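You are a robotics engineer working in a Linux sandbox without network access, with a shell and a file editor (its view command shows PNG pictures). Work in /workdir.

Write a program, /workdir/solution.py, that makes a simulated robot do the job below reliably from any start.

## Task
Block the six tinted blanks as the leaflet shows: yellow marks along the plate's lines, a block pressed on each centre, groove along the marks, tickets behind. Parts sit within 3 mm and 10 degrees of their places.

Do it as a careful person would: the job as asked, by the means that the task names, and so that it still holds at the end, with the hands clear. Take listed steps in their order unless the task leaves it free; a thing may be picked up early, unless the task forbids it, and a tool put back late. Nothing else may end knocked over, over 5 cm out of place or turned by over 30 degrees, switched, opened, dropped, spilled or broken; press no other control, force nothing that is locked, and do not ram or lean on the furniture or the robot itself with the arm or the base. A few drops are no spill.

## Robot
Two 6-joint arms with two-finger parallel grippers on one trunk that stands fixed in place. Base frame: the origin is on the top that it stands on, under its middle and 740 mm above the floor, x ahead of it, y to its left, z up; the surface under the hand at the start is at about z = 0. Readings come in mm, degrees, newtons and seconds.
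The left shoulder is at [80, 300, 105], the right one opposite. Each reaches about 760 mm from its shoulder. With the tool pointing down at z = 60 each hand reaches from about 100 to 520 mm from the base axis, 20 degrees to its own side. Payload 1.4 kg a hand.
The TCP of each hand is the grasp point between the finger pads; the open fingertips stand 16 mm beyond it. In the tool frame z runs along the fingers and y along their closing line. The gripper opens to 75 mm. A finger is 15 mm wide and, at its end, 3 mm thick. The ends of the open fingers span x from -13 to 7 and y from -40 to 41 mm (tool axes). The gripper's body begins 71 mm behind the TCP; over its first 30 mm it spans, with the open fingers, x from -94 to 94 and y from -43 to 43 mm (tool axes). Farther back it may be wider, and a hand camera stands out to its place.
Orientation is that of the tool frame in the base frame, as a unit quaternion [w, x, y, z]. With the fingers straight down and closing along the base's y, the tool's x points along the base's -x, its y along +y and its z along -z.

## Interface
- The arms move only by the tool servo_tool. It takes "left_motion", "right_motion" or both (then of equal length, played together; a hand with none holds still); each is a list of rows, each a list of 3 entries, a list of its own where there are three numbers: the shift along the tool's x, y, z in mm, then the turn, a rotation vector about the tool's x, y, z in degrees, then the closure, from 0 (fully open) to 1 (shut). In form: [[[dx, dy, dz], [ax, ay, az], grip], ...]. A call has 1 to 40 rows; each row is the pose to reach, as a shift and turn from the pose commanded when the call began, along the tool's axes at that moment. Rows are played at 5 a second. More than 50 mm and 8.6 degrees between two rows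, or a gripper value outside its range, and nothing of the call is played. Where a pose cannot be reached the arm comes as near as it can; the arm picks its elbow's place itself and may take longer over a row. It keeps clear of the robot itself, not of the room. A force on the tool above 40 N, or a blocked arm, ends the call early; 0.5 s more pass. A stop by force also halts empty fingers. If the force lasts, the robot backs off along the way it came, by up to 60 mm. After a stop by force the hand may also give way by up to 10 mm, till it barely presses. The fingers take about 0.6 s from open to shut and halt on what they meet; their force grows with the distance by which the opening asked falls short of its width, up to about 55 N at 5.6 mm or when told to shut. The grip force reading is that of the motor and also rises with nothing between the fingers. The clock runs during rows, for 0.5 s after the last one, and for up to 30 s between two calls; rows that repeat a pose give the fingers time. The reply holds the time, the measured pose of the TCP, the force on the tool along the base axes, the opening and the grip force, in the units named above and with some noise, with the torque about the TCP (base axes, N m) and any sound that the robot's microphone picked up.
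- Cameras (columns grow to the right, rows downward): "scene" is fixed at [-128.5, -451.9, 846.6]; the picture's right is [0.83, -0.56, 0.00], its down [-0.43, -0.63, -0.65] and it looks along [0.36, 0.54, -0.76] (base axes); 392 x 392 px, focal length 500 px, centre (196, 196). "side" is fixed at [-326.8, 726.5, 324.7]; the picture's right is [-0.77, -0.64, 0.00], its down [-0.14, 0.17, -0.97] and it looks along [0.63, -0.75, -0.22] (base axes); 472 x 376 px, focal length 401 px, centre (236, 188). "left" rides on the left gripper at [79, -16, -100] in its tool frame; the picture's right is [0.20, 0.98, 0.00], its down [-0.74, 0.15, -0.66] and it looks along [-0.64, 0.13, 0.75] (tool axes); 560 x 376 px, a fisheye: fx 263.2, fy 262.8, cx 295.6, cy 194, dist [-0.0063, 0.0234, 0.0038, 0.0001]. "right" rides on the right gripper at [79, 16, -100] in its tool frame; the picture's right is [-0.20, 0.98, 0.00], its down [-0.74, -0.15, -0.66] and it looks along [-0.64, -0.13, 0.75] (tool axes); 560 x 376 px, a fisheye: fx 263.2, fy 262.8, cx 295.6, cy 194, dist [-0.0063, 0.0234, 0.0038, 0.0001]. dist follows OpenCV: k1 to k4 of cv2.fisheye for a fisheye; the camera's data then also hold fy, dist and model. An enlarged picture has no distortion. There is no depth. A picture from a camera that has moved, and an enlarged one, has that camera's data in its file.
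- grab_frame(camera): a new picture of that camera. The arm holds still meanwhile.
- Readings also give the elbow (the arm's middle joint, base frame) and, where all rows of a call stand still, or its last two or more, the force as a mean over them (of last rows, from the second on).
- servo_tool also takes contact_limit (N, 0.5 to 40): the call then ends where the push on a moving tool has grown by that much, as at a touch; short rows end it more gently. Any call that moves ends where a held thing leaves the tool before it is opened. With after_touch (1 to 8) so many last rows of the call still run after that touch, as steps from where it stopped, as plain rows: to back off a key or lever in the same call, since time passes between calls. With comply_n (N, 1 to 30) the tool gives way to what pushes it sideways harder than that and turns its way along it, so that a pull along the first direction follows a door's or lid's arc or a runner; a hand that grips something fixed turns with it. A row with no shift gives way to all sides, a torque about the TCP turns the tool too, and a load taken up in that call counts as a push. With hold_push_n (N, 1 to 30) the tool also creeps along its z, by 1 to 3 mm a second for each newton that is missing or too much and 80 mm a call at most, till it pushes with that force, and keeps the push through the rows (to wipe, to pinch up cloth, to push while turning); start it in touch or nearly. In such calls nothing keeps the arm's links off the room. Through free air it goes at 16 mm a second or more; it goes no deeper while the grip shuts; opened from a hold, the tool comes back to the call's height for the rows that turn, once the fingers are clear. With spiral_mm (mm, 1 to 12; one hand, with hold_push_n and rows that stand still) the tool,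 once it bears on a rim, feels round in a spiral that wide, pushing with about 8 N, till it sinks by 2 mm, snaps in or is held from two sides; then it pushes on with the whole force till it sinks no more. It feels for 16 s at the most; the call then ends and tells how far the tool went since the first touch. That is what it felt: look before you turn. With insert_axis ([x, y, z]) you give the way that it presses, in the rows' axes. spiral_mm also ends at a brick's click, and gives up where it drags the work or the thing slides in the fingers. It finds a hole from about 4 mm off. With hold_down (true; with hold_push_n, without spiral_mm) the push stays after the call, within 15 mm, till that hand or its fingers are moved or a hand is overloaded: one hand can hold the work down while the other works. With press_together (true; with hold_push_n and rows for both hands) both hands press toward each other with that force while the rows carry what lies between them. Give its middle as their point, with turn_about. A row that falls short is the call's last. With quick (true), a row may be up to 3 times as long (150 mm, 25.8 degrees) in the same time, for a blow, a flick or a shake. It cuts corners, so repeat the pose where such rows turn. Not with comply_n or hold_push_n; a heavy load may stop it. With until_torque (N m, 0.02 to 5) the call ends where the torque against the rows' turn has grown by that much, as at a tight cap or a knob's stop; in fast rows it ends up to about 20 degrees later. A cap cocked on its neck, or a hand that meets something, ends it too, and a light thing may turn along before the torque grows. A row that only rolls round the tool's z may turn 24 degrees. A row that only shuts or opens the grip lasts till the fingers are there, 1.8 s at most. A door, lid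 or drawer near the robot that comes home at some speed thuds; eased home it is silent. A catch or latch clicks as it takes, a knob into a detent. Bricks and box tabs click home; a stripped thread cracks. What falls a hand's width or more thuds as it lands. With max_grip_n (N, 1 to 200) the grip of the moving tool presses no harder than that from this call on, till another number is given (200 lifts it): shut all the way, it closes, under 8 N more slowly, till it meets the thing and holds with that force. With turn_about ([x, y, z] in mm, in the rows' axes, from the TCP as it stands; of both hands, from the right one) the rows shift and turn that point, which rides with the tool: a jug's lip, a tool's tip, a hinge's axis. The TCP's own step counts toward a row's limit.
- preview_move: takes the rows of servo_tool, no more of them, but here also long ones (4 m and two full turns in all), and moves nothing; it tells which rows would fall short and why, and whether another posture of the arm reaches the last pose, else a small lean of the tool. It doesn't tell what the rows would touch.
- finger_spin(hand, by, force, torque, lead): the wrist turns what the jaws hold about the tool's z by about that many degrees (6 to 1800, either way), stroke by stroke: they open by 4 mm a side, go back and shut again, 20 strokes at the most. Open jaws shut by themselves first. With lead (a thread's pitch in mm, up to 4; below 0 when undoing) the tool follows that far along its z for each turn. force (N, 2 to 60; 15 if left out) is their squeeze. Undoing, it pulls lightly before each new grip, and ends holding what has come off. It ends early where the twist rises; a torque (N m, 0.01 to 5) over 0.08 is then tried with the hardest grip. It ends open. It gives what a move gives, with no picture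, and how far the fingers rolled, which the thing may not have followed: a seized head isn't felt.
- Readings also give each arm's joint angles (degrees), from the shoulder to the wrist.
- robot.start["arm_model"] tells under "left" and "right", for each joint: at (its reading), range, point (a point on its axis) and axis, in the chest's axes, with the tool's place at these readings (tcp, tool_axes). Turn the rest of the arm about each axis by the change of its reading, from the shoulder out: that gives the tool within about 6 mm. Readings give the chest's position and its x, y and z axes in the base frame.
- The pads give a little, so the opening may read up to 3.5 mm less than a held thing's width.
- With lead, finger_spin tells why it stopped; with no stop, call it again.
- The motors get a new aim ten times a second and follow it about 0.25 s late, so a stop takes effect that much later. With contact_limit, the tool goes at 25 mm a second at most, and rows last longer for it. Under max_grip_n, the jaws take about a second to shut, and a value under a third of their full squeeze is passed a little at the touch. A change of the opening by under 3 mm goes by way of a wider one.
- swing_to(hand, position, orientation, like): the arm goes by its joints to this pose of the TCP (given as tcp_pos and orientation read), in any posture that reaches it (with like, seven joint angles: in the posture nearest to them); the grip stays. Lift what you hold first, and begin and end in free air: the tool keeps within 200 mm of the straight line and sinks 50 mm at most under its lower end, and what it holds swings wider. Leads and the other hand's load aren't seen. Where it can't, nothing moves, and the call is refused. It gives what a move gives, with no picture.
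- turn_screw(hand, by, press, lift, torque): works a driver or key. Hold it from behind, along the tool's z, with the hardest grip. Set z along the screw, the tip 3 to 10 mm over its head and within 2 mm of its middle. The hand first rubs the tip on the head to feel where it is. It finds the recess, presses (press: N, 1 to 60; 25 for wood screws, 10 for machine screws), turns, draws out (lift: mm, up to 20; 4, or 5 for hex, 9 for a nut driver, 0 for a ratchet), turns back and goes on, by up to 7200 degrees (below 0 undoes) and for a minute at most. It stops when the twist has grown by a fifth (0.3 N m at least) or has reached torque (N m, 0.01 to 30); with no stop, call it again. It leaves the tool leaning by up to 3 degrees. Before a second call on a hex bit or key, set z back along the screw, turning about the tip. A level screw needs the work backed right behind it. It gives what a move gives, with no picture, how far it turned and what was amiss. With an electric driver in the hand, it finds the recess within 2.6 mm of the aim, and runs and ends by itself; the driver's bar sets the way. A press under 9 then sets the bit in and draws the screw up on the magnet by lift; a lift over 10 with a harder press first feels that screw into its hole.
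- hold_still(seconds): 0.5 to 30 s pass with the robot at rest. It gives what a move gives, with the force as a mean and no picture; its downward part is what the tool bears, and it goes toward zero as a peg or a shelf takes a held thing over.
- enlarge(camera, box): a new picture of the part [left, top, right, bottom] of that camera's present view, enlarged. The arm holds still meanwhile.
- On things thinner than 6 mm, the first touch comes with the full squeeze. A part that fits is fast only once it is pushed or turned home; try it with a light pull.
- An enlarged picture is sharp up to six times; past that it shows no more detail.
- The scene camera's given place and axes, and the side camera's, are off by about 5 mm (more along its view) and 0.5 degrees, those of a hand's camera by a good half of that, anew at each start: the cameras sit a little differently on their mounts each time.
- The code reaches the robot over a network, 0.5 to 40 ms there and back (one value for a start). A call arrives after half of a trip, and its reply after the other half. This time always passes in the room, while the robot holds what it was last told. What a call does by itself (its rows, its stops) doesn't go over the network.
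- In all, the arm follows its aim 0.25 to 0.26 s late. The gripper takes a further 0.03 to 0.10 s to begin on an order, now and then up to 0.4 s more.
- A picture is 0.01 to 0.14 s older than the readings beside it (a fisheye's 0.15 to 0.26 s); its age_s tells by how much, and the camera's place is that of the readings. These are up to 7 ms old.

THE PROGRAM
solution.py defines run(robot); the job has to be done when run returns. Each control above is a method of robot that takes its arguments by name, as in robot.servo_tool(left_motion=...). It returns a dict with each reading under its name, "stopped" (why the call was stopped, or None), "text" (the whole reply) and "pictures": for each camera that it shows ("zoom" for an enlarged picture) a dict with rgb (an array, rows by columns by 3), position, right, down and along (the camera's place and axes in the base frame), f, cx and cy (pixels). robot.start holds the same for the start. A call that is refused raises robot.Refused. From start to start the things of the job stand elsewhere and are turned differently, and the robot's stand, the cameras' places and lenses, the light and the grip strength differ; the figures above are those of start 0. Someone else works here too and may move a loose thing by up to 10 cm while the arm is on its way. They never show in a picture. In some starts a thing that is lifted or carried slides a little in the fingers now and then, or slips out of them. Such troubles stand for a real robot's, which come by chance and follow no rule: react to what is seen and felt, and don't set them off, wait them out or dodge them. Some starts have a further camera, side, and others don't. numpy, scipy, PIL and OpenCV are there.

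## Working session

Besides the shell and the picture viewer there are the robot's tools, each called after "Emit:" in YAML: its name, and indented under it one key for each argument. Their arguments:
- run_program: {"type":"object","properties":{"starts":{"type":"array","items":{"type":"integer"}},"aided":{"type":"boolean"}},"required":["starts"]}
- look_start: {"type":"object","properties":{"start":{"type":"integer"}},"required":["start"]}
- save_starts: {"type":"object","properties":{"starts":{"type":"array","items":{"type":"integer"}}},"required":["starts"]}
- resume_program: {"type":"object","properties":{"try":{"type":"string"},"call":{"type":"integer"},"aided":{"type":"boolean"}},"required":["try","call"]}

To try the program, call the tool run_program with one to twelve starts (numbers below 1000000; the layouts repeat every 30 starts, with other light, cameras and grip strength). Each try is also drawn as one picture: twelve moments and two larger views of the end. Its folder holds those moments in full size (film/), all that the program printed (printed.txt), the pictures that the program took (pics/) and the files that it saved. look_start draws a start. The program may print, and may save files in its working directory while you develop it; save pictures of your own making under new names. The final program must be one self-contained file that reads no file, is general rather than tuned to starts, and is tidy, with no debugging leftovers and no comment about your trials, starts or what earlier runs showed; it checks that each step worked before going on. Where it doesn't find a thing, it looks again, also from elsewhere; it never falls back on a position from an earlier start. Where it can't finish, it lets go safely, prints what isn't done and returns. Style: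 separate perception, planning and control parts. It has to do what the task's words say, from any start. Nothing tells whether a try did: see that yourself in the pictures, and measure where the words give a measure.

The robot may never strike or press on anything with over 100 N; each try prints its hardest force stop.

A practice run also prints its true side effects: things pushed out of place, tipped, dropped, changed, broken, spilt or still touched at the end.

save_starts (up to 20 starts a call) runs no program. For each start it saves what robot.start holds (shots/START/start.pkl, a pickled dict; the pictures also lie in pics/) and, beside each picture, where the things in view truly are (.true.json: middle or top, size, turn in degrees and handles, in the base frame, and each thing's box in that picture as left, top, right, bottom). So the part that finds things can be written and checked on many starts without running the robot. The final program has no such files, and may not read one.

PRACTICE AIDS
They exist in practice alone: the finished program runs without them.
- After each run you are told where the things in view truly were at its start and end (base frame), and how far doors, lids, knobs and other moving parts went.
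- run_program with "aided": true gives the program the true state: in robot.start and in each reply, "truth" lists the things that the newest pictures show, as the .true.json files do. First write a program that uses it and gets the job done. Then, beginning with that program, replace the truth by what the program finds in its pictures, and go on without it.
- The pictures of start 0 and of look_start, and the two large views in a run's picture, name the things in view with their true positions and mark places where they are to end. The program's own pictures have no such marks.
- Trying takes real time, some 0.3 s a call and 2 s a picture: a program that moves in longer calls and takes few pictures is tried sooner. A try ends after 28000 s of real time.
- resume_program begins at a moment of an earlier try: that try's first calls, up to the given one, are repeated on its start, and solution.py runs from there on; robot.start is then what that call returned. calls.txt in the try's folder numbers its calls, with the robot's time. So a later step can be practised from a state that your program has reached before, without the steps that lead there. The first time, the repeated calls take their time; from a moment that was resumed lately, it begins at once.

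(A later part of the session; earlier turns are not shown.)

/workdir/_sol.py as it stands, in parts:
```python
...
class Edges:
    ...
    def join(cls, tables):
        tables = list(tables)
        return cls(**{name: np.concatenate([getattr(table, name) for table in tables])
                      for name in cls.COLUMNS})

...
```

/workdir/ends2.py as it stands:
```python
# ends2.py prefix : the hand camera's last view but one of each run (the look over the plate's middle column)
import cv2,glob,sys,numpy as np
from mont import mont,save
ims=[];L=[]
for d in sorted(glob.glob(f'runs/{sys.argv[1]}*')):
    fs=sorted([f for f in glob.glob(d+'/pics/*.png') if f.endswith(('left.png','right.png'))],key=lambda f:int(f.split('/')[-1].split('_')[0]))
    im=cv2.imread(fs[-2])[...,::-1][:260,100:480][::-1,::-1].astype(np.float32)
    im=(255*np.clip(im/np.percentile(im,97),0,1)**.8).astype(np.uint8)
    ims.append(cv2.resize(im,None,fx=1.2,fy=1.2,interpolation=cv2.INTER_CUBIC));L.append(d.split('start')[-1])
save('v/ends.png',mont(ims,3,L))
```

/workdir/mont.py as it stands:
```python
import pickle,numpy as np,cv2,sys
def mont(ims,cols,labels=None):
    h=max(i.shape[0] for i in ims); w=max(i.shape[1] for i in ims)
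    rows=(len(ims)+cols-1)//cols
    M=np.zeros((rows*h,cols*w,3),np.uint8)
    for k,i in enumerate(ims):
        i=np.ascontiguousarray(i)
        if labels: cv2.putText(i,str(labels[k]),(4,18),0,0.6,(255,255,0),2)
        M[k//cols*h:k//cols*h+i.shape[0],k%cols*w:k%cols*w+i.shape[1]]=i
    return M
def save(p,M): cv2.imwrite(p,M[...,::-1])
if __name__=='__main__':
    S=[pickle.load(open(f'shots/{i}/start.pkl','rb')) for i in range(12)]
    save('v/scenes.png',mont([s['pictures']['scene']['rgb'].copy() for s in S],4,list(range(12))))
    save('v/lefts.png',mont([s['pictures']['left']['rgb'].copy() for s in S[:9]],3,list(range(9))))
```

Emit:
run_program:
  starts: [436,437,438,439,440,441,442,443,444,445,446,447]

```text
start 436: the program ran to its end; ended at 628 s after 663 calls; force stops 0; side effects: none; picture: runs/049_start436/film.png
truly, at the start (base frame, mm): tinted blank middle [275.0, 361.0, 24.0], turned -53.0 degrees; edging block middle [258.0, 437.0, 16.0], turned -88.0 degrees; tinted blank middle [430.0, -20.0, 24.0], turned -143.0 degrees; edging block middle [248.0, -101.0, 16.0], turned -79.0 degrees; job ticket middle [460.0, 432.0, 33.0], turned -88.0 degrees; tinted blank middle [260.0, -11.0, 24.0], turned -13.0 degrees; edging block middle [303.0, 439.0, 16.0], turned -88.0 degrees; tinted blank middle [360.0, 364.0, 24.0], turned -113.0 degrees; edging block middle [286.0, -90.0, 16.0], turned -93.0 degrees; job ticket middle [495.0, 433.0, 33.0], turned -88.0 degrees; tinted blank middle [445.0, 366.0, 24.0], turned -28.0 degrees; edging block middle [350.0, 451.0, 16.0], turned 24.0 degrees; tinted blank middle [345.0, -16.0, 24.0], turned -73.0 degrees; edging block middle [331.0, -92.0, 16.0], turned -93.0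 degrees; job ticket middle [390.0, 430.0, 33.0], turned -88.0 degrees; left frame hinge middle [366.0, -316.0, 42.0], turned to 0.0 degrees (shut 0.0, open 80.0)
truly, at the end (base frame, mm): tinted blank middle [313.0, 266.0, 26.0], turned -90.0 degrees; edging block middle [311.0, 186.0, 36.0], turned -90.0 degrees; tinted blank middle [392.0, 265.0, 26.0], turned -90.0 degrees; edging block middle [392.0, 106.0, 36.0], turned -90.0 degrees; job ticket middle [453.0, 266.0, 35.0], turned -90.0 degrees; tinted blank middle [392.0, 186.0, 26.0], turned 90.0 degrees; edging block middle [312.0, 266.0, 36.0], turned -91.0 degrees; tinted blank middle [312.0, 185.0, 26.0], turned -90.0 degrees; edging block middle [392.0, 265.0, 36.0], turned 89.0 degrees; job ticket middle [453.0, 186.0, 35.0], turned -90.0 degrees; tinted blank middle [311.0, 105.0, 26.0], turned 90.0 degrees; edging block middle [312.0, 104.0, 36.0], turned -90.0 degrees; tinted blank middle [392.0, 106.0, 26.0], turned -90.0 degrees; edging block middle [393.0, 185.0, 36.0], turned 90.0 degrees; job ticket middle [453.0, 105.0, 35.0], turned -90.0 degrees; frame front middle [351.0, -385.0, 28.0], turned -90.0 degrees
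truly, parts that move: left frame hinge turns from 0 (shut) to 80 (open) degrees: 0 at the start, 0 to 0 on the way, 0 at the end; teal right temple turns from 0 (shut) to 89 (open) degrees: 0 at the start, 0 to 0 on the way, 0 at the end
Trying again for the front green blank: the green blank is not where it was

start 437: the program ran to its end; ended at 613 s after 694 calls; force stops 0; side effects: none; picture: runs/049_start437/film.png
truly, at the start (base frame, mm): tinted blank middle [156.0, 569.0, 24.0], turned -55.0 degrees; edging block middle [141.0, 646.0, 16.0], turned -90.0 degrees; tinted blank middle [375.0, 202.0, 24.0], turned -136.0 degrees; edging block middle [196.0, 112.0, 16.0], turned -86.0 degrees; job ticket middle [343.0, 636.0, 33.0], turned -90.0 degrees; tinted blank middle [205.0, 190.0, 24.0], turned -6.0 degrees; edging block middle [186.0, 646.0, 16.0], turned -90.0 degrees; tinted blank middle [241.0, 570.0, 24.0], turned -115.0 degrees; edging block middle [240.0, 115.0, 16.0], turned -86.0 degrees; job ticket middle [378.0, 636.0, 33.0], turned -90.0 degrees; tinted blank middle [326.0, 570.0, 24.0], turned -30.0 degrees; edging block middle [231.0, 647.0, 16.0], turned -90.0 degrees; tinted blank middle [290.0, 196.0, 24.0], turned -66.0 degrees; edging block middle [285.0, 119.0, 16.0], turned -86.0 degrees; job ticket middle [273.0, 635.0, 33.0], turned -90.0 degrees; right frame hinge middle [366.0, -254.0, 42.0], turned to 0.0 degrees (shut 0.0, open 80.0)
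truly, at the end (base frame, mm): tinted blank middle [312.0, 465.0, 26.0], turned -90.0 degrees; edging block middle [312.0, 465.0, 36.0], turned -90.0 degrees; tinted blank middle [393.0, 464.0, 26.0], turned -90.0 degrees; edging block middle [393.0, 465.0, 36.0], turned -90.0 degrees; job ticket middle [453.0, 464.0, 35.0], turned -90.0 degrees; tinted blank middle [393.0, 385.0, 26.0], turned 90.0 degrees; edging block middle [312.0, 385.0, 36.0], turned -91.0 degrees; tinted blank middle [313.0, 384.0, 26.0], turned -91.0 degrees; edging block middle [394.0, 384.0, 36.0], turned -90.0 degrees; job ticket middle [453.0, 384.0, 35.0], turned -90.0 degrees; tinted blank middle [314.0, 306.0, 26.0], turned -92.0 degrees; edging block middle [314.0, 306.0, 36.0], turned -92.0 degrees; tinted blank middle [392.0, 305.0, 26.0], turned -90.0 degrees; edging block middle [392.0, 305.0, 36.0], turned -91.0 degrees; job ticket middle [453.0, 304.0, 35.0], turned -90.0 degrees; left side shield middle [270.0, -364.0, 29.0], turned -90.0 degrees
truly, parts that move: right frame hinge turns from 0 (shut) to 80 (open) degrees: 0 at the start, 0 to 0 on the way, 0 at the end

start 438: the program ran to its end; ended at 651 s after 696 calls; force stops 0; side effects: none; picture: runs/049_start438/film.png
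truly, at the start (base frame, mm): tinted blank middle [226.0, 283.0, 24.0], turned -59.0 degrees; edging block middle [216.0, 360.0, 16.0], turned -94.0 degrees; tinted blank middle [406.0, -94.0, 24.0], turned -142.0 degrees; edging block middle [218.0, -164.0, 16.0], turned -92.0 degrees; job ticket middle [417.0, 335.0, 33.0], turned -94.0 degrees; tinted blank middle [236.0, -88.0, 24.0], turned -12.0 degrees; edging block middle [261.0, 357.0, 16.0], turned -94.0 degrees; tinted blank middle [311.0, 277.0, 24.0], turned -119.0 degrees; edging block middle [263.0, -166.0, 16.0], turned -92.0 degrees; job ticket middle [452.0, 333.0, 33.0], turned -94.0 degrees; tinted blank middle [395.0, 271.0, 24.0], turned -34.0 degrees; edging block middle [306.0, 354.0, 16.0], turned -94.0 degrees; tinted blank middle [321.0, -91.0, 24.0], turned -72.0 degrees; edging block middle [305.0, -154.0, 16.0], turned 4.0 degrees; job ticket middle [347.0, 340.0, 33.0], turned -94.0 degrees; nose piece middle [401.0, -305.0, 14.0], turned -90.0 degrees
truly, at the end (base frame, mm): tinted blank middle [262.0, 165.0, 26.0], turned -91.0 degrees; edging block middle [263.0, 5.0, 36.0], turned -91.0 degrees; tinted blank middle [342.0, 165.0, 26.0], turned -90.0 degrees; edging block middle [343.0, 164.0, 36.0], turned 90.0 degrees; job ticket middle [402.0, 165.0, 35.0], turned -90.0 degrees; tinted blank middle [342.0, 85.0, 26.0], turned -90.0 degrees; edging block middle [262.0, 164.0, 36.0], turned -91.0 degrees; tinted blank middle [262.0, 86.0, 26.0], turned -90.0 degrees; edging block middle [341.0, 86.0, 36.0], turned 90.0 degrees; job ticket middle [403.0, 85.0, 35.0], turned -90.0 degrees; tinted blank middle [262.0, 5.0, 26.0], turned -91.0 degrees; edging block middle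 [262.0, 85.0, 36.0], turned -91.0 degrees; tinted blank middle [343.0, 6.0, 26.0], turned 89.0 degrees; edging block middle [343.0, 5.0, 36.0], turned -91.0 degrees; job ticket middle [403.0, 6.0, 35.0], turned -90.0 degrees; blank board middle [322.0, 310.0, 11.0], turned -94.0 degrees
truly, parts that move: left frame hinge turns from 0 (shut) to 80 (open) degrees: 0 at the start, 0 to 0 on the way, 0 at the end; teal right temple turns from 0 (shut) to 89 (open) degrees: 0 at the start, 0 to 0 on the way, 0 at the end; teal left temple turns from 0 (shut) to 89 (open) degrees: 0 at the start, 0 to 0 on the way, 0 at the end

start 439: the program ran to its end; ended at 763 s after 807 calls; force stops 0; side effects: none; picture: runs/049_start439/film.png
truly, at the start (base frame, mm): tinted blank middle [242.0, 289.0, 24.0], turned -59.0 degrees; edging block middle [232.0, 366.0, 16.0], turned -94.0 degrees; tinted blank middle [459.0, -130.0, 24.0], turned -139.0 degrees; edging block middle [275.0, -209.0, 16.0], turned -89.0 degrees; job ticket middle [433.0, 340.0, 33.0], turned -94.0 degrees; tinted blank middle [289.0, -132.0, 24.0], turned -9.0 degrees; edging block middle [277.0, 363.0, 16.0], turned -94.0 degrees; tinted blank middle [326.0, 282.0, 24.0], turned -119.0 degrees; edging block middle [320.0, -209.0, 16.0], turned -89.0 degrees; job ticket middle [468.0, 337.0, 33.0], turned -94.0 degrees; tinted blank middle [411.0, 276.0, 24.0], turned -34.0 degrees; edging block middle [309.0, 356.0, 16.0], turned 81.0 degrees; tinted blank middle [374.0, -131.0, 24.0], turned -69.0 degrees; edging block middle [365.0, -208.0, 16.0], turned -89.0 degrees; job ticket middle [363.0, 345.0, 33.0], turned -94.0 degrees; right safety lens middle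 [358.0, -306.0, 23.0], turned -90.0 degrees
truly, at the end (base frame, mm): tinted blank middle [393.0, 164.0, 26.0], turned -90.0 degrees; edging block middle [312.0, 6.0, 36.0], turned -91.0 degrees; tinted blank middle [313.0, 166.0, 26.0], turned -90.0 degrees; edging block middle [394.0, 84.0, 36.0], turned -90.0 degrees; job ticket middle [453.0, 165.0, 35.0], turned -90.0 degrees; tinted blank middle [393.0, 84.0, 26.0], turned 90.0 degrees; edging block middle [313.0, 166.0, 36.0], turned -90.0 degrees; tinted blank middle [312.0, 86.0, 26.0], turned -90.0 degrees; edging block middle [393.0, 164.0, 36.0], turned -91.0 degrees; job ticket middle [453.0, 84.0, 35.0], turned -90.0 degrees; tinted blank middle [312.0, 5.0, 26.0], turned -91.0 degrees; edging block middle [312.0, 85.0, 36.0], turned 90.0 degrees; tinted blank middle [393.0, 4.0, 26.0], turned -90.0 degrees; edging block middle [393.0, 6.0, 36.0], turned 91.0 degrees; job ticket middle [453.0, 5.0, 35.0], turned -90.0 degrees; blank board middle [338.0, 316.0, 11.0], turned -94.0 degrees
truly, parts that move: teal right temple turns from 0 (shut) to 89 (open) degrees: 0 at the start, 0 to 0 on the way, 0 at the end; left frame hinge turns from 0 (shut) to 80 (open) degrees: 0 at the start, 0 to 0 on the way, 0 at the end

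start 440: the program ran to its end; ended at 708 s after 750 calls; force stops 0; side effects: none; picture: runs/049_start440/film.png
truly, at the start (base frame, mm): tinted blank middle [243.0, 275.0, 24.0], turned -59.0 degrees; edging block middle [234.0, 352.0, 16.0], turned -94.0 degrees; tinted blank middle [367.0, -132.0, 24.0], turned -149.0 degrees; edging block middle [173.0, -180.0, 16.0], turned -99.0 degrees; job ticket middle [435.0, 326.0, 33.0], turned -94.0 degrees; tinted blank middle [199.0, -106.0, 24.0], turned -19.0 degrees; edging block middle [279.0, 349.0, 16.0], turned -94.0 degrees; tinted blank middle [328.0, 268.0, 24.0], turned -119.0 degrees; edging block middle [220.0, -176.0, 16.0], turned -139.0 degrees; job ticket middle [469.0, 323.0, 33.0], turned -94.0 degrees; tinted blank middle [413.0, 262.0, 24.0], turned -34.0 degrees; edging block middle [324.0, 346.0, 16.0], turned -94.0 degrees; tinted blank middle [283.0, -119.0, 24.0], turned -79.0 degrees; edging block middle [261.0, -194.0, 16.0], turned -99.0 degrees; job ticket middle [365.0, 331.0, 33.0], turned -94.0 degrees; nose piece middle [401.0, -305.0, 14.0], turned -90.0 degrees
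truly, at the end (base frame, mm): tinted blank middle [262.0, 165.0, 26.0], turned -91.0 degrees; edging block middle [262.0, 6.0, 36.0], turned 89.0 degrees; tinted blank middle [342.0, 165.0, 26.0], turned -90.0 degrees; edging block middle [343.0, 165.0, 36.0], turned -91.0 degrees; job ticket middle [403.0, 166.0, 35.0], turned -90.0 degrees; tinted blank middle [343.0, 86.0, 26.0], turned 90.0 degrees; edging block middle [262.0, 166.0, 36.0], turned -91.0 degrees; tinted blank middle [262.0, 86.0, 26.0], turned -90.0 degrees; edging block middle [344.0, 86.0, 36.0], turned 90.0 degrees; job ticket middle [402.0, 86.0, 35.0], turned -90.0 degrees; tinted blank middle [263.0, 6.0, 26.0], turned -91.0 degrees; edging block middle [261.0, 86.0, 36.0], turned -90.0 degrees; tinted blank middle [342.0, 6.0, 26.0], turned 90.0 degrees; edging block middle [343.0, 6.0, 36.0], turned 89.0 degrees; job ticket middle [403.0, 6.0, 35.0], turned -90.0 degrees; blank board middle [339.0, 302.0, 11.0], turned -94.0 degrees
truly, parts that move: left frame hinge turns from 0 (shut) to 80 (open) degrees: 0 at the start, 0 to 0 on the way, 0 at the end; teal right temple turns from 0 (shut) to 89 (open) degrees: 0 at the start, 0 to 0 on the way, 0 at the end; teal left temple turns from 0 (shut) to 89 (open) degrees: 0 at the start, 0 to 0 on the way, 0 at the end

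start 441: the program ran to its end; ended at 715 s after 749 calls; force stops 0; side effects: none; picture: runs/049_start441/film.png
truly, at the start (base frame, mm): tinted blank middle [219.0, 339.0, 24.0], turned -56.0 degrees; edging block middle [206.0, 416.0, 16.0], turned -91.0 degrees; tinted blank middle [381.0, -48.0, 24.0], turned -127.0 degrees; edging block middle [217.0, -164.0, 16.0], turned -77.0 degrees; job ticket middle [407.0, 400.0, 33.0], turned -91.0 degrees; tinted blank middle [215.0, -86.0, 24.0], turned 3.0 degrees; edging block middle [251.0, 415.0, 16.0], turned -91.0 degrees; tinted blank middle [304.0, 337.0, 24.0], turned -116.0 degrees; edging block middle [261.0, -154.0, 16.0], turned -77.0 degrees; job ticket middle [442.0, 399.0, 33.0], turned -91.0 degrees; tinted blank middle [389.0, 335.0, 24.0], turned -31.0 degrees; edging block middle [296.0, 414.0, 16.0], turned -91.0 degrees; tinted blank middle [298.0, -67.0, 24.0], turned -57.0 degrees; edging block middle [305.0, -144.0, 16.0], turned -77.0 degrees; job ticket middle [337.0, 401.0, 33.0], turned -91.0 degrees; teal right temple middle [200.0, 579.0, 7.0], turned to 0.0 degrees (shut 0.0, open 89.0)
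truly, at the end (base frame, mm): tinted blank middle [263.0, 215.0, 26.0], turned -90.0 degrees; edging block middle [263.0, 135.0, 36.0], turned 90.0 degrees; tinted blank middle [341.0, 215.0, 26.0], turned -90.0 degrees; edging block middle [341.0, 215.0, 36.0], turned -91.0 degrees; job ticket middle [402.0, 214.0, 35.0], turned -90.0 degrees; tinted blank middle [342.0, 136.0, 26.0], turned 90.0 degrees; edging block middle [261.0, 56.0, 36.0], turned 89.0 degrees; tinted blank middle [262.0, 136.0, 26.0], turned 90.0 degrees; edging block middle [342.0, 55.0, 36.0], turned -92.0 degrees; job ticket middle [403.0, 135.0, 35.0], turned -90.0 degrees; tinted blank middle [262.0, 55.0, 26.0], turned -91.0 degrees; edging block middle [263.0, 215.0, 36.0], turned -90.0 degrees; tinted blank middle [343.0, 55.0, 26.0], turned -92.0 degrees; edging block middle [343.0, 135.0, 36.0], turned 89.0 degrees; job ticket middle [403.0, 54.0, 35.0], turned -90.0 degrees; left frame hinge middle [316.0, -366.0, 42.0], turned to 0.0 degrees (shut 0.0, open 80.0)
truly, parts that move: teal right temple turns from 0 (shut) to 89 (open) degrees: 0 at the start, 0 to 0 on the way, 0 at the end; right frame hinge turns from 0 (shut) to 80 (open) degrees: 0 at the start, 0 to 0 on the way, 0 at the end; left frame hinge turns from 0 (shut) to 80 (open) degrees: 0 at the start, 0 to 0 on the way, 0 at the end

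start 442: the program ran to its end; ended at 729 s after 760 calls; force stops 0; side effects: none; picture: runs/049_start442/film.png
truly, at the start (base frame, mm): tinted blank middle [292.0, 272.0, 24.0], turned -53.0 degrees; edging block middle [275.0, 349.0, 16.0], turned -88.0 degrees; tinted blank middle [355.0, -105.0, 24.0], turned -132.0 degrees; edging block middle [183.0, -208.0, 16.0], turned -82.0 degrees; job ticket middle [477.0, 343.0, 33.0], turned -88.0 degrees; tinted blank middle [187.0, -130.0, 24.0], turned -2.0 degrees; edging block middle [320.0, 350.0, 16.0], turned -88.0 degrees; tinted blank middle [377.0, 275.0, 24.0], turned -113.0 degrees; edging block middle [228.0, -201.0, 16.0], turned -82.0 degrees; job ticket middle [512.0, 344.0, 33.0], turned -88.0 degrees; tinted blank middle [462.0, 278.0, 24.0], turned -28.0 degrees; edging block middle [367.0, 369.0, 16.0], turned 108.0 degrees; tinted blank middle [271.0, -117.0, 24.0], turned -62.0 degrees; edging block middle [282.0, -196.0, 16.0], turned -101.0 degrees; job ticket middle [407.0, 341.0, 33.0], turned -88.0 degrees; blank board middle [386.0, 309.0, 11.0], turned -88.0 degrees
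truly, at the end (base frame, mm): tinted blank middle [312.0, 166.0, 26.0], turned -90.0 degrees; edging block middle [312.0, 165.0, 36.0], turned -91.0 degrees; tinted blank middle [392.0, 165.0, 26.0], turned -90.0 degrees; edging block middle [393.0, 85.0, 36.0], turned -90.0 degrees; job ticket middle [453.0, 166.0, 35.0], turned -90.0 degrees; tinted blank middle [392.0, 86.0, 26.0], turned 90.0 degrees; edging block middle [312.0, 86.0, 36.0], turned -91.0 degrees; tinted blank middle [313.0, 86.0, 26.0], turned -90.0 degrees; edging block middle [393.0, 165.0, 36.0], turned 89.0 degrees; job ticket middle [453.0, 84.0, 35.0], turned -90.0 degrees; tinted blank middle [313.0, 6.0, 26.0], turned -91.0 degrees; edging block middle [313.0, 7.0, 36.0], turned -91.0 degrees; tinted blank middle [393.0, 5.0, 26.0], turned -90.0 degrees; edging block middle [393.0, 6.0, 36.0], turned 90.0 degrees; job ticket middle [453.0, 5.0, 35.0], turned -90.0 degrees; blank board middle [386.0, 309.0, 11.0], turned -88.0 degrees
truly, parts that move: teal right temple turns from 0 (shut) to 89 (open) degrees: 0 at the start, 0 to 0 on the way, 0 at the end; left frame hinge turns from 0 (shut) to 80 (open) degrees: 0 at the start, 0 to 0 on the way, 0 at the end; teal left temple turns from 0 (shut) to 89 (open) degrees: 0 at the start, 0 to 0 on the way, 0 at the end
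Trying again for the block on the back brown blank: the fingers missed the blue block

start 443: the program ran to its end; ended at 630 s after 668 calls; force stops 0; side effects: none; picture: runs/049_start443/film.png
truly, at the start (base frame, mm): tinted blank middle [213.0, 328.0, 24.0], turned -59.0 degrees; edging block middle [203.0, 406.0, 16.0], turned -94.0 degrees; tinted blank middle [311.0, -47.0, 24.0], turned -136.0 degrees; edging block middle [131.0, -137.0, 16.0], turned -86.0 degrees; job ticket middle [404.0, 380.0, 33.0], turned -94.0 degrees; tinted blank middle [141.0, -59.0, 24.0], turned -6.0 degrees; edging block middle [248.0, 402.0, 16.0], turned -94.0 degrees; tinted blank middle [297.0, 322.0, 24.0], turned -119.0 degrees; edging block middle [176.0, -134.0, 16.0], turned -86.0 degrees; job ticket middle [439.0, 377.0, 33.0], turned -94.0 degrees; tinted blank middle [382.0, 316.0, 24.0], turned -34.0 degrees; edging block middle [293.0, 399.0, 16.0], turned -94.0 degrees; tinted blank middle [226.0, -53.0, 24.0], turned -66.0 degrees; edging block middle [221.0, -131.0, 16.0], turned -86.0 degrees; job ticket middle [334.0, 384.0, 33.0], turned -94.0 degrees; nose piece middle [401.0, -255.0, 14.0], turned -90.0 degrees
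truly, at the end (base frame, mm): tinted blank middle [263.0, 215.0, 26.0], turned -90.0 degrees; edging block middle [261.0, 55.0, 36.0], turned -91.0 degrees; tinted blank middle [343.0, 216.0, 26.0], turned -89.0 degrees; edging block middle [342.0, 215.0, 36.0], turned -89.0 degrees; job ticket middle [402.0, 215.0, 35.0], turned -90.0 degrees; tinted blank middle [342.0, 135.0, 26.0], turned 90.0 degrees; edging block middle [263.0, 215.0, 36.0], turned -91.0 degrees; tinted blank middle [262.0, 136.0, 26.0], turned 90.0 degrees; edging block middle [343.0, 135.0, 36.0], turned -90.0 degrees; job ticket middle [403.0, 136.0, 35.0], turned -90.0 degrees; tinted blank middle [262.0, 55.0, 26.0], turned -91.0 degrees; edging block middle [262.0, 135.0, 36.0], turned -90.0 degrees; tinted blank middle [343.0, 56.0, 26.0], turned -90.0 degrees; edging block middle [343.0, 56.0, 36.0], turned 89.0 degrees; job ticket middle [404.0, 55.0, 35.0], turned -90.0 degrees; blank board middle [309.0, 355.0, 11.0], turned -94.0 degrees
truly, parts that move: teal right temple turns from 0 (shut) to 89 (open) degrees: 0 at the start, 0 to 0 on the way, 0 at the end

start 444: the program ran to its end; ended at 738 s after 800 calls; force stops 0; side effects: none; picture: runs/049_start444/film.png
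truly, at the start (base frame, mm): tinted blank middle [269.0, 232.0, 24.0], turned -61.0 degrees; edging block middle [262.0, 311.0, 16.0], turned -96.0 degrees; tinted blank middle [412.0, -169.0, 24.0], turned -147.0 degrees; edging block middle [219.0, -223.0, 16.0], turned -97.0 degrees; job ticket middle [461.0, 278.0, 33.0], turned -96.0 degrees; tinted blank middle [243.0, -149.0, 24.0], turned -17.0 degrees; edging block middle [306.0, 306.0, 16.0], turned -96.0 degrees; tinted blank middle [353.0, 224.0, 24.0], turned -121.0 degrees; edging block middle [264.0, -229.0, 16.0], turned -97.0 degrees; job ticket middle [496.0, 274.0, 33.0], turned -96.0 degrees; tinted blank middle [438.0, 215.0, 24.0], turned -36.0 degrees; edging block middle [351.0, 301.0, 16.0], turned -96.0 degrees; tinted blank middle [327.0, -159.0, 24.0], turned -77.0 degrees; edging block middle [308.0, -234.0, 16.0], turned -97.0 degrees; job ticket middle [392.0, 285.0, 33.0], turned -96.0 degrees; blank board middle [366.0, 256.0, 11.0], turned -96.0 degrees
truly, at the end (base frame, mm): tinted blank middle [393.0, 116.0, 26.0], turned -90.0 degrees; edging block middle [312.0, 114.0, 36.0], turned -90.0 degrees; tinted blank middle [313.0, 114.0, 26.0], turned -90.0 degrees; edging block middle [392.0, 116.0, 36.0], turned -91.0 degrees; job ticket middle [453.0, 114.0, 35.0], turned -90.0 degrees; tinted blank middle [393.0, 36.0, 26.0], turned 90.0 degrees; edging block middle [312.0, -44.0, 36.0], turned -90.0 degrees; tinted blank middle [312.0, 35.0, 26.0], turned -90.0 degrees; edging block middle [392.0, -46.0, 36.0], turned -90.0 degrees; job ticket middle [453.0, 34.0, 35.0], turned -90.0 degrees; tinted blank middle [313.0, -45.0, 26.0], turned -90.0 degrees; edging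 block middle [312.0, 36.0, 36.0], turned -90.0 degrees; tinted blank middle [393.0, -46.0, 26.0], turned -90.0 degrees; edging block middle [393.0, 36.0, 36.0], turned -90.0 degrees; job ticket middle [453.0, -44.0, 35.0], turned -90.0 degrees; blank board middle [366.0, 256.0, 11.0], turned -96.0 degrees
truly, parts that move: teal right temple turns from 0 (shut) to 89 (open) degrees: 0 at the start, 0 to 0 on the way, 0 at the end; left frame hinge turns from 0 (shut) to 80 (open) degrees: 0 at the start, 0 to 0 on the way, 0 at the end

start 445: the program ran to its end; ended at 681 s after 736 calls; force stops 0; side effects: none; picture: runs/049_start445/film.png
truly, at the start (base frame, mm): tinted blank middle [203.0, 229.0, 24.0], turned -57.0 degrees; edging block middle [191.0, 306.0, 16.0], turned -92.0 degrees; tinted blank middle [357.0, -168.0, 24.0], turned -139.0 degrees; edging block middle [173.0, -247.0, 16.0], turned -89.0 degrees; job ticket middle [392.0, 288.0, 33.0], turned -92.0 degrees; tinted blank middle [187.0, -170.0, 24.0], turned -9.0 degrees; edging block middle [236.0, 305.0, 16.0], turned -92.0 degrees; tinted blank middle [288.0, 226.0, 24.0], turned -117.0 degrees; edging block middle [218.0, -246.0, 16.0], turned -89.0 degrees; job ticket middle [427.0, 287.0, 33.0], turned -92.0 degrees; tinted blank middle [373.0, 224.0, 24.0], turned -32.0 degrees; edging block middle [280.0, 303.0, 16.0], turned -92.0 degrees; tinted blank middle [272.0, -169.0, 24.0], turned -69.0 degrees; edging block middle [259.0, -262.0, 16.0], turned -18.0 degrees; job ticket middle [322.0, 290.0, 33.0], turned -92.0 degrees; nose piece middle [401.0, -355.0, 14.0], turned -90.0 degrees
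truly, at the end (base frame, mm): tinted blank middle [343.0, 115.0, 26.0], turned -90.0 degrees; edging block middle [263.0, 114.0, 36.0], turned -90.0 degrees; tinted blank middle [263.0, 114.0, 26.0], turned -90.0 degrees; edging block middle [342.0, -45.0, 36.0], turned -90.0 degrees; job ticket middle [403.0, 115.0, 35.0], turned -90.0 degrees; tinted blank middle [343.0, 36.0, 26.0], turned 89.0 degrees; edging block middle [262.0, -45.0, 36.0], turned -91.0 degrees; tinted blank middle [263.0, 36.0, 26.0], turned -90.0 degrees; edging block middle [344.0, 116.0, 36.0], turned -90.0 degrees; job ticket middle [402.0, 36.0, 35.0], turned -90.0 degrees; tinted blank middle [263.0, -44.0, 26.0], turned -91.0 degrees; edging block middle [262.0, 36.0, 36.0], turned -90.0 degrees; tinted blank middle [343.0, -46.0, 26.0], turned -89.0 degrees; edging block middle [343.0, 35.0, 36.0], turned 90.0 degrees; job ticket middle [403.0, -44.0, 35.0], turned -90.0 degrees; blank board middle [298.0, 260.0, 11.0], turned -92.0 degrees
truly, parts that move: teal right temple turns from 0 (shut) to 89 (open) degrees: 0 at the start, 0 to 0 on the way, 0 at the end

start 446: the program ran to its end; ended at 607 s after 626 calls; force stops 0; side effects: none; picture: runs/049_start446/film.png
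truly, at the start (base frame, mm): tinted blank middle [259.0, 254.0, 24.0], turned -49.0 degrees; edging block middle [236.0, 329.0, 16.0], turned -84.0 degrees; tinted blank middle [432.0, -123.0, 24.0], turned -147.0 degrees; edging block middle [239.0, -177.0, 16.0], turned -97.0 degrees; job ticket middle [438.0, 339.0, 33.0], turned -84.0 degrees; tinted blank middle [263.0, -102.0, 24.0], turned -17.0 degrees; edging block middle [281.0, 334.0, 16.0], turned -84.0 degrees; tinted blank middle [344.0, 263.0, 24.0], turned -109.0 degrees; edging block middle [284.0, -182.0, 16.0], turned -97.0 degrees; job ticket middle [473.0, 342.0, 33.0], turned -84.0 degrees; tinted blank middle [428.0, 272.0, 24.0], turned -24.0 degrees; edging block middle [339.0, 327.0, 16.0], turned 32.0 degrees; tinted blank middle [348.0, -112.0, 24.0], turned -77.0 degrees; edging block middle [329.0, -188.0, 16.0], turned -97.0 degrees; job ticket middle [369.0, 331.0, 33.0], turned -84.0 degrees; right safety lens middle [358.0, -306.0, 23.0], turned -90.0 degrees
truly, at the end (base frame, mm): tinted blank middle [312.0, 165.0, 26.0], turned -90.0 degrees; edging block middle [311.0, 166.0, 36.0], turned -90.0 degrees; tinted blank middle [392.0, 166.0, 26.0], turned -90.0 degrees; edging block middle [392.0, 165.0, 36.0], turned -89.0 degrees; job ticket middle [453.0, 164.0, 35.0], turned -90.0 degrees; tinted blank middle [393.0, 86.0, 26.0], turned 90.0 degrees; edging block middle [312.0, 85.0, 36.0], turned -90.0 degrees; tinted blank middle [313.0, 86.0, 26.0], turned -90.0 degrees; edging block middle [394.0, 85.0, 36.0], turned -90.0 degrees; job ticket middle [453.0, 85.0, 35.0], turned -90.0 degrees; tinted blank middle [392.0, 5.0, 26.0], turned 89.0 degrees; edging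 block middle [312.0, 4.0, 36.0], turned 90.0 degrees; tinted blank middle [312.0, 5.0, 26.0], turned 90.0 degrees; edging block middle [393.0, 6.0, 36.0], turned 90.0 degrees; job ticket middle [454.0, 6.0, 35.0], turned -90.0 degrees; blank board middle [350.0, 298.0, 11.0], turned -84.0 degrees
truly, parts that move: teal right temple turns from 0 (shut) to 89 (open) degrees: 0 at the start, 0 to 0 on the way, 0 at the end; left frame hinge turns from 0 (shut) to 80 (open) degrees: 0 at the start, 0 to 0 on the way, 0 at the end

start 447: the program ran to its end; ended at 631 s after 670 calls; force stops 0; side effects: none; picture: runs/049_start447/film.png
truly, at the start (base frame, mm): tinted blank middle [284.0, 292.0, 24.0], turned -58.0 degrees; edging block middle [273.0, 370.0, 16.0], turned -93.0 degrees; tinted blank middle [440.0, -123.0, 24.0], turned -135.0 degrees; edging block middle [262.0, -216.0, 16.0], turned -85.0 degrees; job ticket middle [474.0, 347.0, 33.0], turned -93.0 degrees; tinted blank middle [270.0, -138.0, 24.0], turned -5.0 degrees; edging block middle [326.0, 368.0, 16.0], turned 80.0 degrees; tinted blank middle [369.0, 288.0, 24.0], turned -118.0 degrees; edging block middle [307.0, -212.0, 16.0], turned -85.0 degrees; job ticket middle [509.0, 345.0, 33.0], turned -93.0 degrees; tinted blank middle [454.0, 283.0, 24.0], turned -33.0 degrees; edging block middle [363.0, 365.0, 16.0], turned -93.0 degrees; tinted blank middle [355.0, -130.0, 24.0], turned -65.0 degrees; edging block middle [352.0, -208.0, 16.0], turned -85.0 degrees; job ticket middle [405.0, 351.0, 33.0], turned -93.0 degrees; right safety lens middle [358.0, -306.0, 23.0], turned -90.0 degrees
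truly, at the end (base frame, mm): tinted blank middle [392.0, 165.0, 26.0], turned -90.0 degrees; edging block middle [312.0, 4.0, 36.0], turned -90.0 degrees; tinted blank middle [314.0, 164.0, 26.0], turned -90.0 degrees; edging block middle [392.0, 165.0, 36.0], turned -90.0 degrees; job ticket middle [453.0, 164.0, 35.0], turned -90.0 degrees; tinted blank middle [392.0, 86.0, 26.0], turned 90.0 degrees; edging block middle [313.0, 165.0, 36.0], turned 90.0 degrees; tinted blank middle [313.0, 86.0, 26.0], turned 90.0 degrees; edging block middle [392.0, 5.0, 36.0], turned 89.0 degrees; job ticket middle [453.0, 85.0, 35.0], turned -90.0 degrees; tinted blank middle [392.0, 6.0, 26.0], turned -90.0 degrees; edging block middle [313.0, 85.0, 36.0], turned -90.0 degrees; tinted blank middle [312.0, 4.0, 26.0], turned -90.0 degrees; edging block middle [393.0, 86.0, 36.0], turned -90.0 degrees; job ticket middle [453.0, 5.0, 35.0], turned -90.0 degrees; blank board middle [380.0, 321.0, 11.0], turned -93.0 degrees
truly, parts that move: teal right temple turns from 0 (shut) to 89 (open) degrees: 0 at the start, 0 to 0 on the way, 0 at the end; left frame hinge turns from 0 (shut) to 80 (open) degrees: 0 at the start, 0 to 0 on the way, 0 at the end
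```

```bash
cd /workdir; python3 ends2.py 049; ls runs/049_start442; ls runs/049_start442/pics | wc -l; head -c 1200 runs/049_start442/calls.txt; cat pic.py; sed -n 1,60p dev.py
```

```text
calls.txt
film
film.png
pics
printed.txt
solution.py
672
1 0.1 s grab_frame
2 1.5 s preview_move
3 5.0 s servo_tool
4 5.1 s preview_move
5 5.1 s preview_move
6 7.8 s servo_tool
7 7.8 s grab_frame
8 7.9 s enlarge
9 8.6 s preview_move
10 8.6 s preview_move
11 11.3 s servo_tool
12 11.3 s grab_frame
13 12.0 s grab_frame
14 12.4 s enlarge
15 13.4 s enlarge
16 14.2 s enlarge
17 15.0 s enlarge
18 15.8 s enlarge
19 16.5 s enlarge
20 17.5 s enlarge
21 17.8 s enlarge
22 18.0 s enlarge
23 18.2 s enlarge
24 18.5 s preview_move
25 22.0 s servo_tool
26 22.1 s preview_move
27 22.1 s preview_move
28 26.5 s servo_tool
29 26.5 s grab_frame
30 26.5 s enlarge
31 27.4 s grab_frame
32 27.6 s enlarge
33 28.7 s enlarge
34 29.6 s enlarge
35 31.5 s enlarge
36 33.0 s enlarge
37 34.0 s enlarge
38 35.0 s enlarge
39 35.9 s enlarge
40 39.9 s preview_move
41 44.2 s servo_tool
42 44.3 s preview_move
43 44.4 s preview_move
44 44.4 s preview_move
45 49.4 s servo_tool
46 50.7 s servo_tool
47 50.7 s grab_frame
48 51.0 s enlarge
49 52.7 s servo_tool
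50 52.7 s grab_frame
51 52.9 s enlarge
52 54.1 s servo_tool
53 55.7 s servo_tool
54 55.7 s grab_frame
55 56.0 s enlarge
56 56.3 s preview_move
57 59.6 s servo_tool
58 59.6 s grab_frame
59 59.9 s enlarge
60 61.4 s servo_tool
61 61# pic.py run call... : montage of the pictures of these calls
import sys,cv2
from dev import *
S,C=rec(sys.argv[1]);ims=[]
for n in map(int,sys.argv[2:]):
    p=list(C[n-1][2]['pictures'].values())[0]['rgb']
    im=np.zeros((400,600,3),np.uint8);w=int(400*p.shape[1]/p.shape[0]);im[:,:min(w,600)]=cv2.resize(p,(w,400),interpolation=cv2.INTER_AREA)[:,:600];ims.append(im)
save('v/b2.png',mont(ims,2,sys.argv[2:]))
import glob,pickle,json,types,sys
def source(): return ''.join(open(f).read() for f in sorted(glob.glob('/workdir/src/*.py')))
open('/workdir/_sol.py','w').write(source())
import importlib; sys.dont_write_bytecode=True
from _sol import *
from mont import mont,save
np.set_printoptions(precision=2,suppress=True,linewidth=200)
def start(i): return pickle.load(open(f'/workdir/shots/{i}/start.pkl','rb'))
def truth(i): return json.load(open(f'/workdir/shots/{i}/pics/000_scene.true.json'))['things']
def draw(pic,edges,found=None,s=1,im=None):
    if im is None: im=cv2.resize((255*np.clip(pic.rgb/255,0,1)**.8).astype(np.uint8),None,fx=s,fy=s,interpolation=cv2.INTER_CUBIC)
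    for k,p in enumerate(pic.project(edges.point)):
        if np.isfinite(p).all() and abs(p).max()<3000: cv2.circle(im,tuple(int(round(v)) for v in ((p+.5)*s-.5)*16),15,(0,255,255) if found is None or found[k] else (255,0,255),-1,cv2.LINE_AA,4)
    return im
def readpose(r,h):
    q=r[h+'_orientation'];T=shift(*r[h+'_tcp_pos']);T[:3,:3]=Rotation.from_quat([*q[1:],q[0]]).as_matrix();return T
def rec(run):
    d=sorted(glob.glob(f'/workdir/runs/*{run}*') if isinstance(run,str) else glob.glob(f'/workdir/runs/*_start{run}'))[-1]
    S,C=pickle.load(open(d+'/rec.pkl','rb'))
    files=iter(sorted((f for f in glob.glob(d+'/pics/*.png') if '/000_' not in f),key=lambda f:int(f.split('/')[-1].split('_')[0])))
    for r in [S]+[c[2] for c in C]:
        if isinstance(r,dict):
            for k,p in (r.get('pictures') or {}).items():
                p['rgb']=cv2.imdecode(p['rgb'],1) if p['rgb'] is not None else cv2.imread(f'{d}/pics/000_{k}.png' if r is S else next(files))[...,::-1].copy()
    return S,C
class End(BaseException): pass
class Replay:
    class Refused(Exception): pass
    def __init__(s,run): s.start,s.C=rec(run);s.i=0
    def __getattr__(s,name):
        def g(**kw):
            if s.i>=len(s.C) or s.C[s.i][0]!=name: raise End(s.i,name)
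            s.i+=1;r=s.C[s.i-1][2]
            if isinstance(r,tuple): raise s.Refused(r[1])
            return r
        return g
```

View /workdir/v/ends.png

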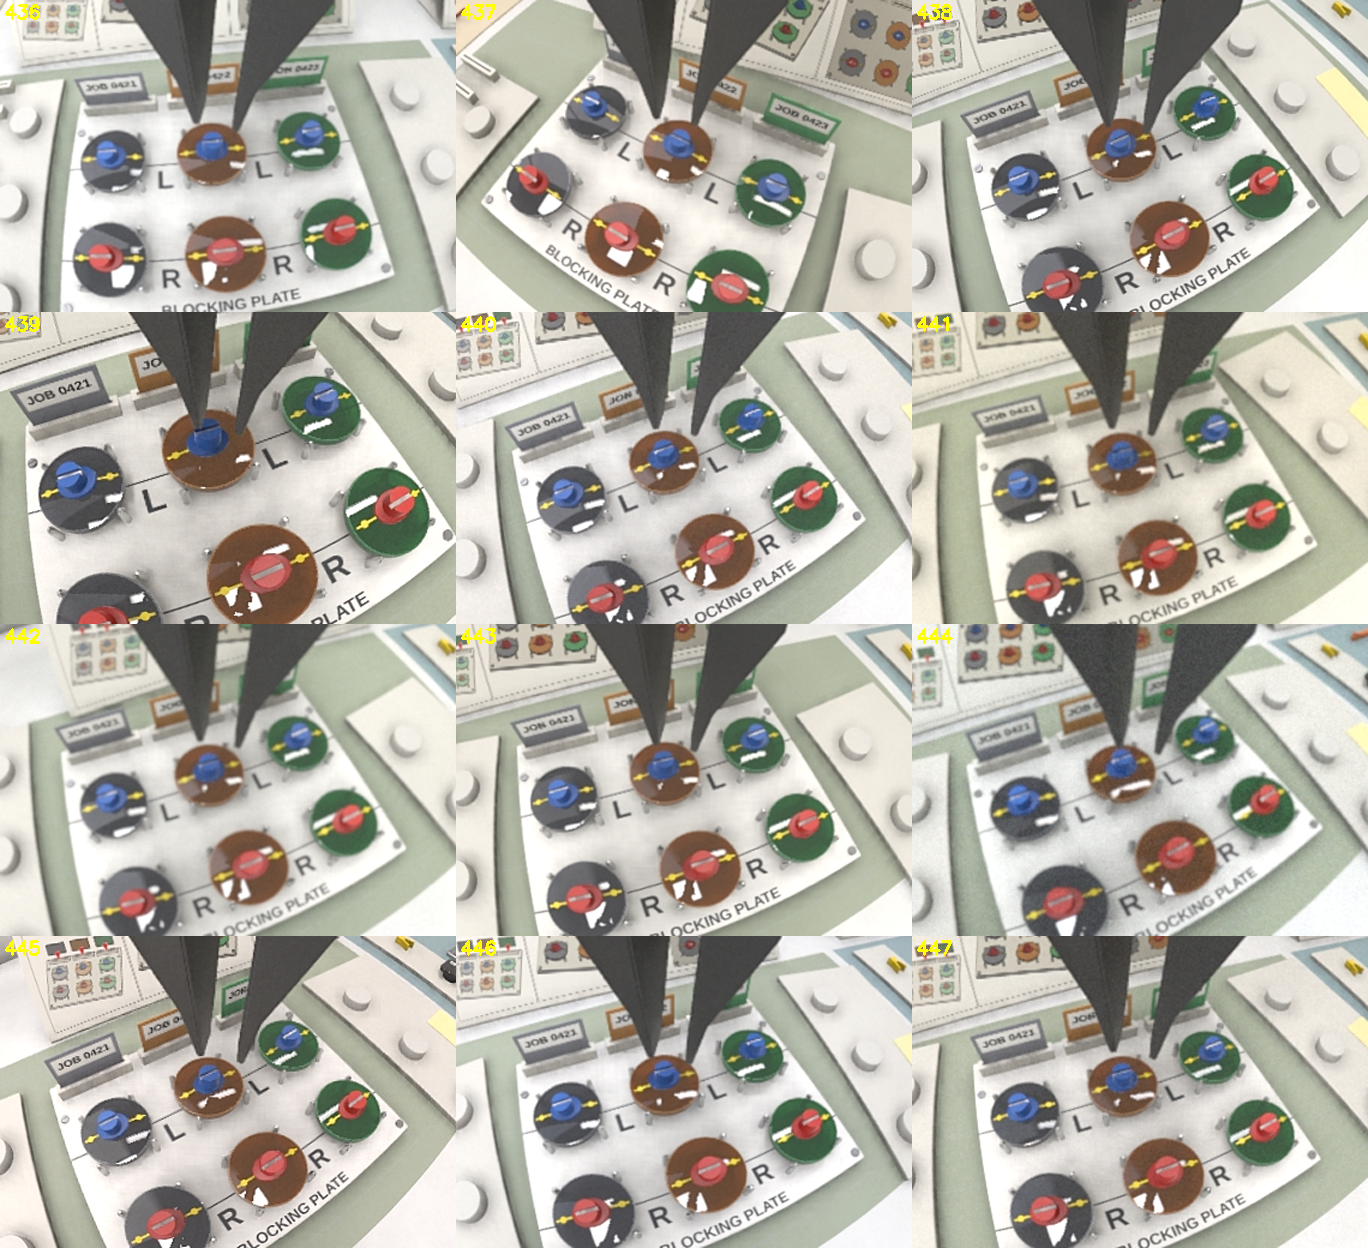

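```bash
cd /workdir; cat > rt.py <<'E'
# rt.py run : compact call pattern of a tidy run, to locate retries
import sys
L=[l.split() for l in open(f'runs/{sys.argv[1]}/calls.txt')]
s=''.join({'grab_frame':'g','enlarge':'e','servo_tool':'s','preview_move':'p'}.get(l[3],'?') for l in L)
for i in range(0,len(s),100): print(i+1,s[i:i+100])
E
python3 rt.py 049_start436; python3 rt.py 049_start442; ls runs/049_start442/pics | sort -n | sed -n '1,16p' | tr '\n' ' '
```

```text
1 gpsppsgeppsggeeeeeeeeeepsppsgegeeeeeeeepspppssgesgessgepsgesgessssgessgessgepppsgesgessgepsgesgesges
101 sgessgepppssgesgessgepsgesgessgessgepppsgesgessppsgeeeeepppssgessgessgepssgesgessgessgepppsssgessges
201 sssgessgepsgesgessgessgessgepppsgesgessgepssgesgessgesssgessgessgepppssgessgessgepsgesgesgesssssssge
301 pppssgesgessgepsgesgesgesssssssgepppssgesgesssgessgepssgesgesgesgessssgessgesgesssssssgepppssgessges
401 sgessgepsgesgesgesgesssssssgepppsgessgesssgessgepsssgesgesssssssgesgesssssssgepppssgessgessgepssgesg
501 essssssssgesgesgesssssssgepppssgessgessgepsgesgesssgessgesgessgepppsgessgessgepsgesgesssgessgesgessg
601 epppssgesgessgepsgesgessgesgessgeppssgeeeeeppsgeeeeeppsgeeeeeps
1 gpsppsgeppsggeeeeeeeeeepsppsgegeeeeeeeepspppssgesgessgepsgesgesssssgesgessgessgepppsgesgessgepsgesge
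101 sgessssssgessgessgessgepppssgessgessgepsgesgesssssgesgessssssssssssgessgessgepppsssgessgesssgessgeps
201 sgesgesgessssssssgessgessgepppssgessgessssgessgepsgesgessgessgepppsgesgessgepsgesgesssgessgessgeppps
301 sgesgessgepsgesgessgesgesssssssgepppsgessgessgepsgesgessssssssgesgesssssssgepppsgesgessgepssgesgesss
401 sssssgesgesssssssgepppsssgessgesssssgessgepssgesgessgessssssssgesssssssgesgesgesssssgesssssssgesgesg
501 essssssssgepppssgessgesssppssgeeepppsgesgessgepssgesgesgesgesssssssgepsspppsgesgessgepsssgesgessssge
601 sgesssssssgepsspppssgessgessgepsgesgesssgesgessgesgessgepppsgesgessgepsgesgessgesgessgesgessgepppsge
701 ssgessgessgepssgesgessgesgessgeppsgeeeeeppsgeeeeeppsgeeeeeps
000_left.json 000_left.png 000_right.json 000_right.png 000_scene.json 000_scene.png 000_side.json 000_side.png 001_scene.json 001_scene.png 008_left.json 008_left.png 009_zoom.json 009_zoom.png 013_left.json 013_left.png 
```

```bash
cd /workdir; cat > rv.py <<'E'
# rv.py run:call ... : montage of a tidy run's pictures at these calls
import sys,glob,cv2,numpy as np
from mont import mont,save
ims=[]
for a in sys.argv[1:]:
    run,n=a.split(':');d=glob.glob(f'runs/*{run}')[-1]
    calls=[int(l.split()[0]) for l in open(d+'/calls.txt') if l.split()[3] in('grab_frame','enlarge')]
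    fs=sorted((f for f in glob.glob(d+'/pics/*.png') if '/000_' not in f),key=lambda f:int(f.split('/')[-1].split('_')[0]))
    p=cv2.imread(fs[calls.index(int(n))])[...,::-1]
    im=np.zeros((330,440,3),np.uint8);w=int(330*p.shape[1]/p.shape[0]);im[:,:min(w,440)]=cv2.resize(p,(w,330),interpolation=cv2.INTER_AREA)[:,:440];ims.append(im)
save('v/b2.png',mont(ims,3,sys.argv[1:]))
E
python3 rv.py 049_start436:142 049_start436:145 049_start436:151 049_start442:518 049_start442:522 049_start442:530 049_start442:531 049_start442:532 049_start442:533
```

```text
(no output)
```

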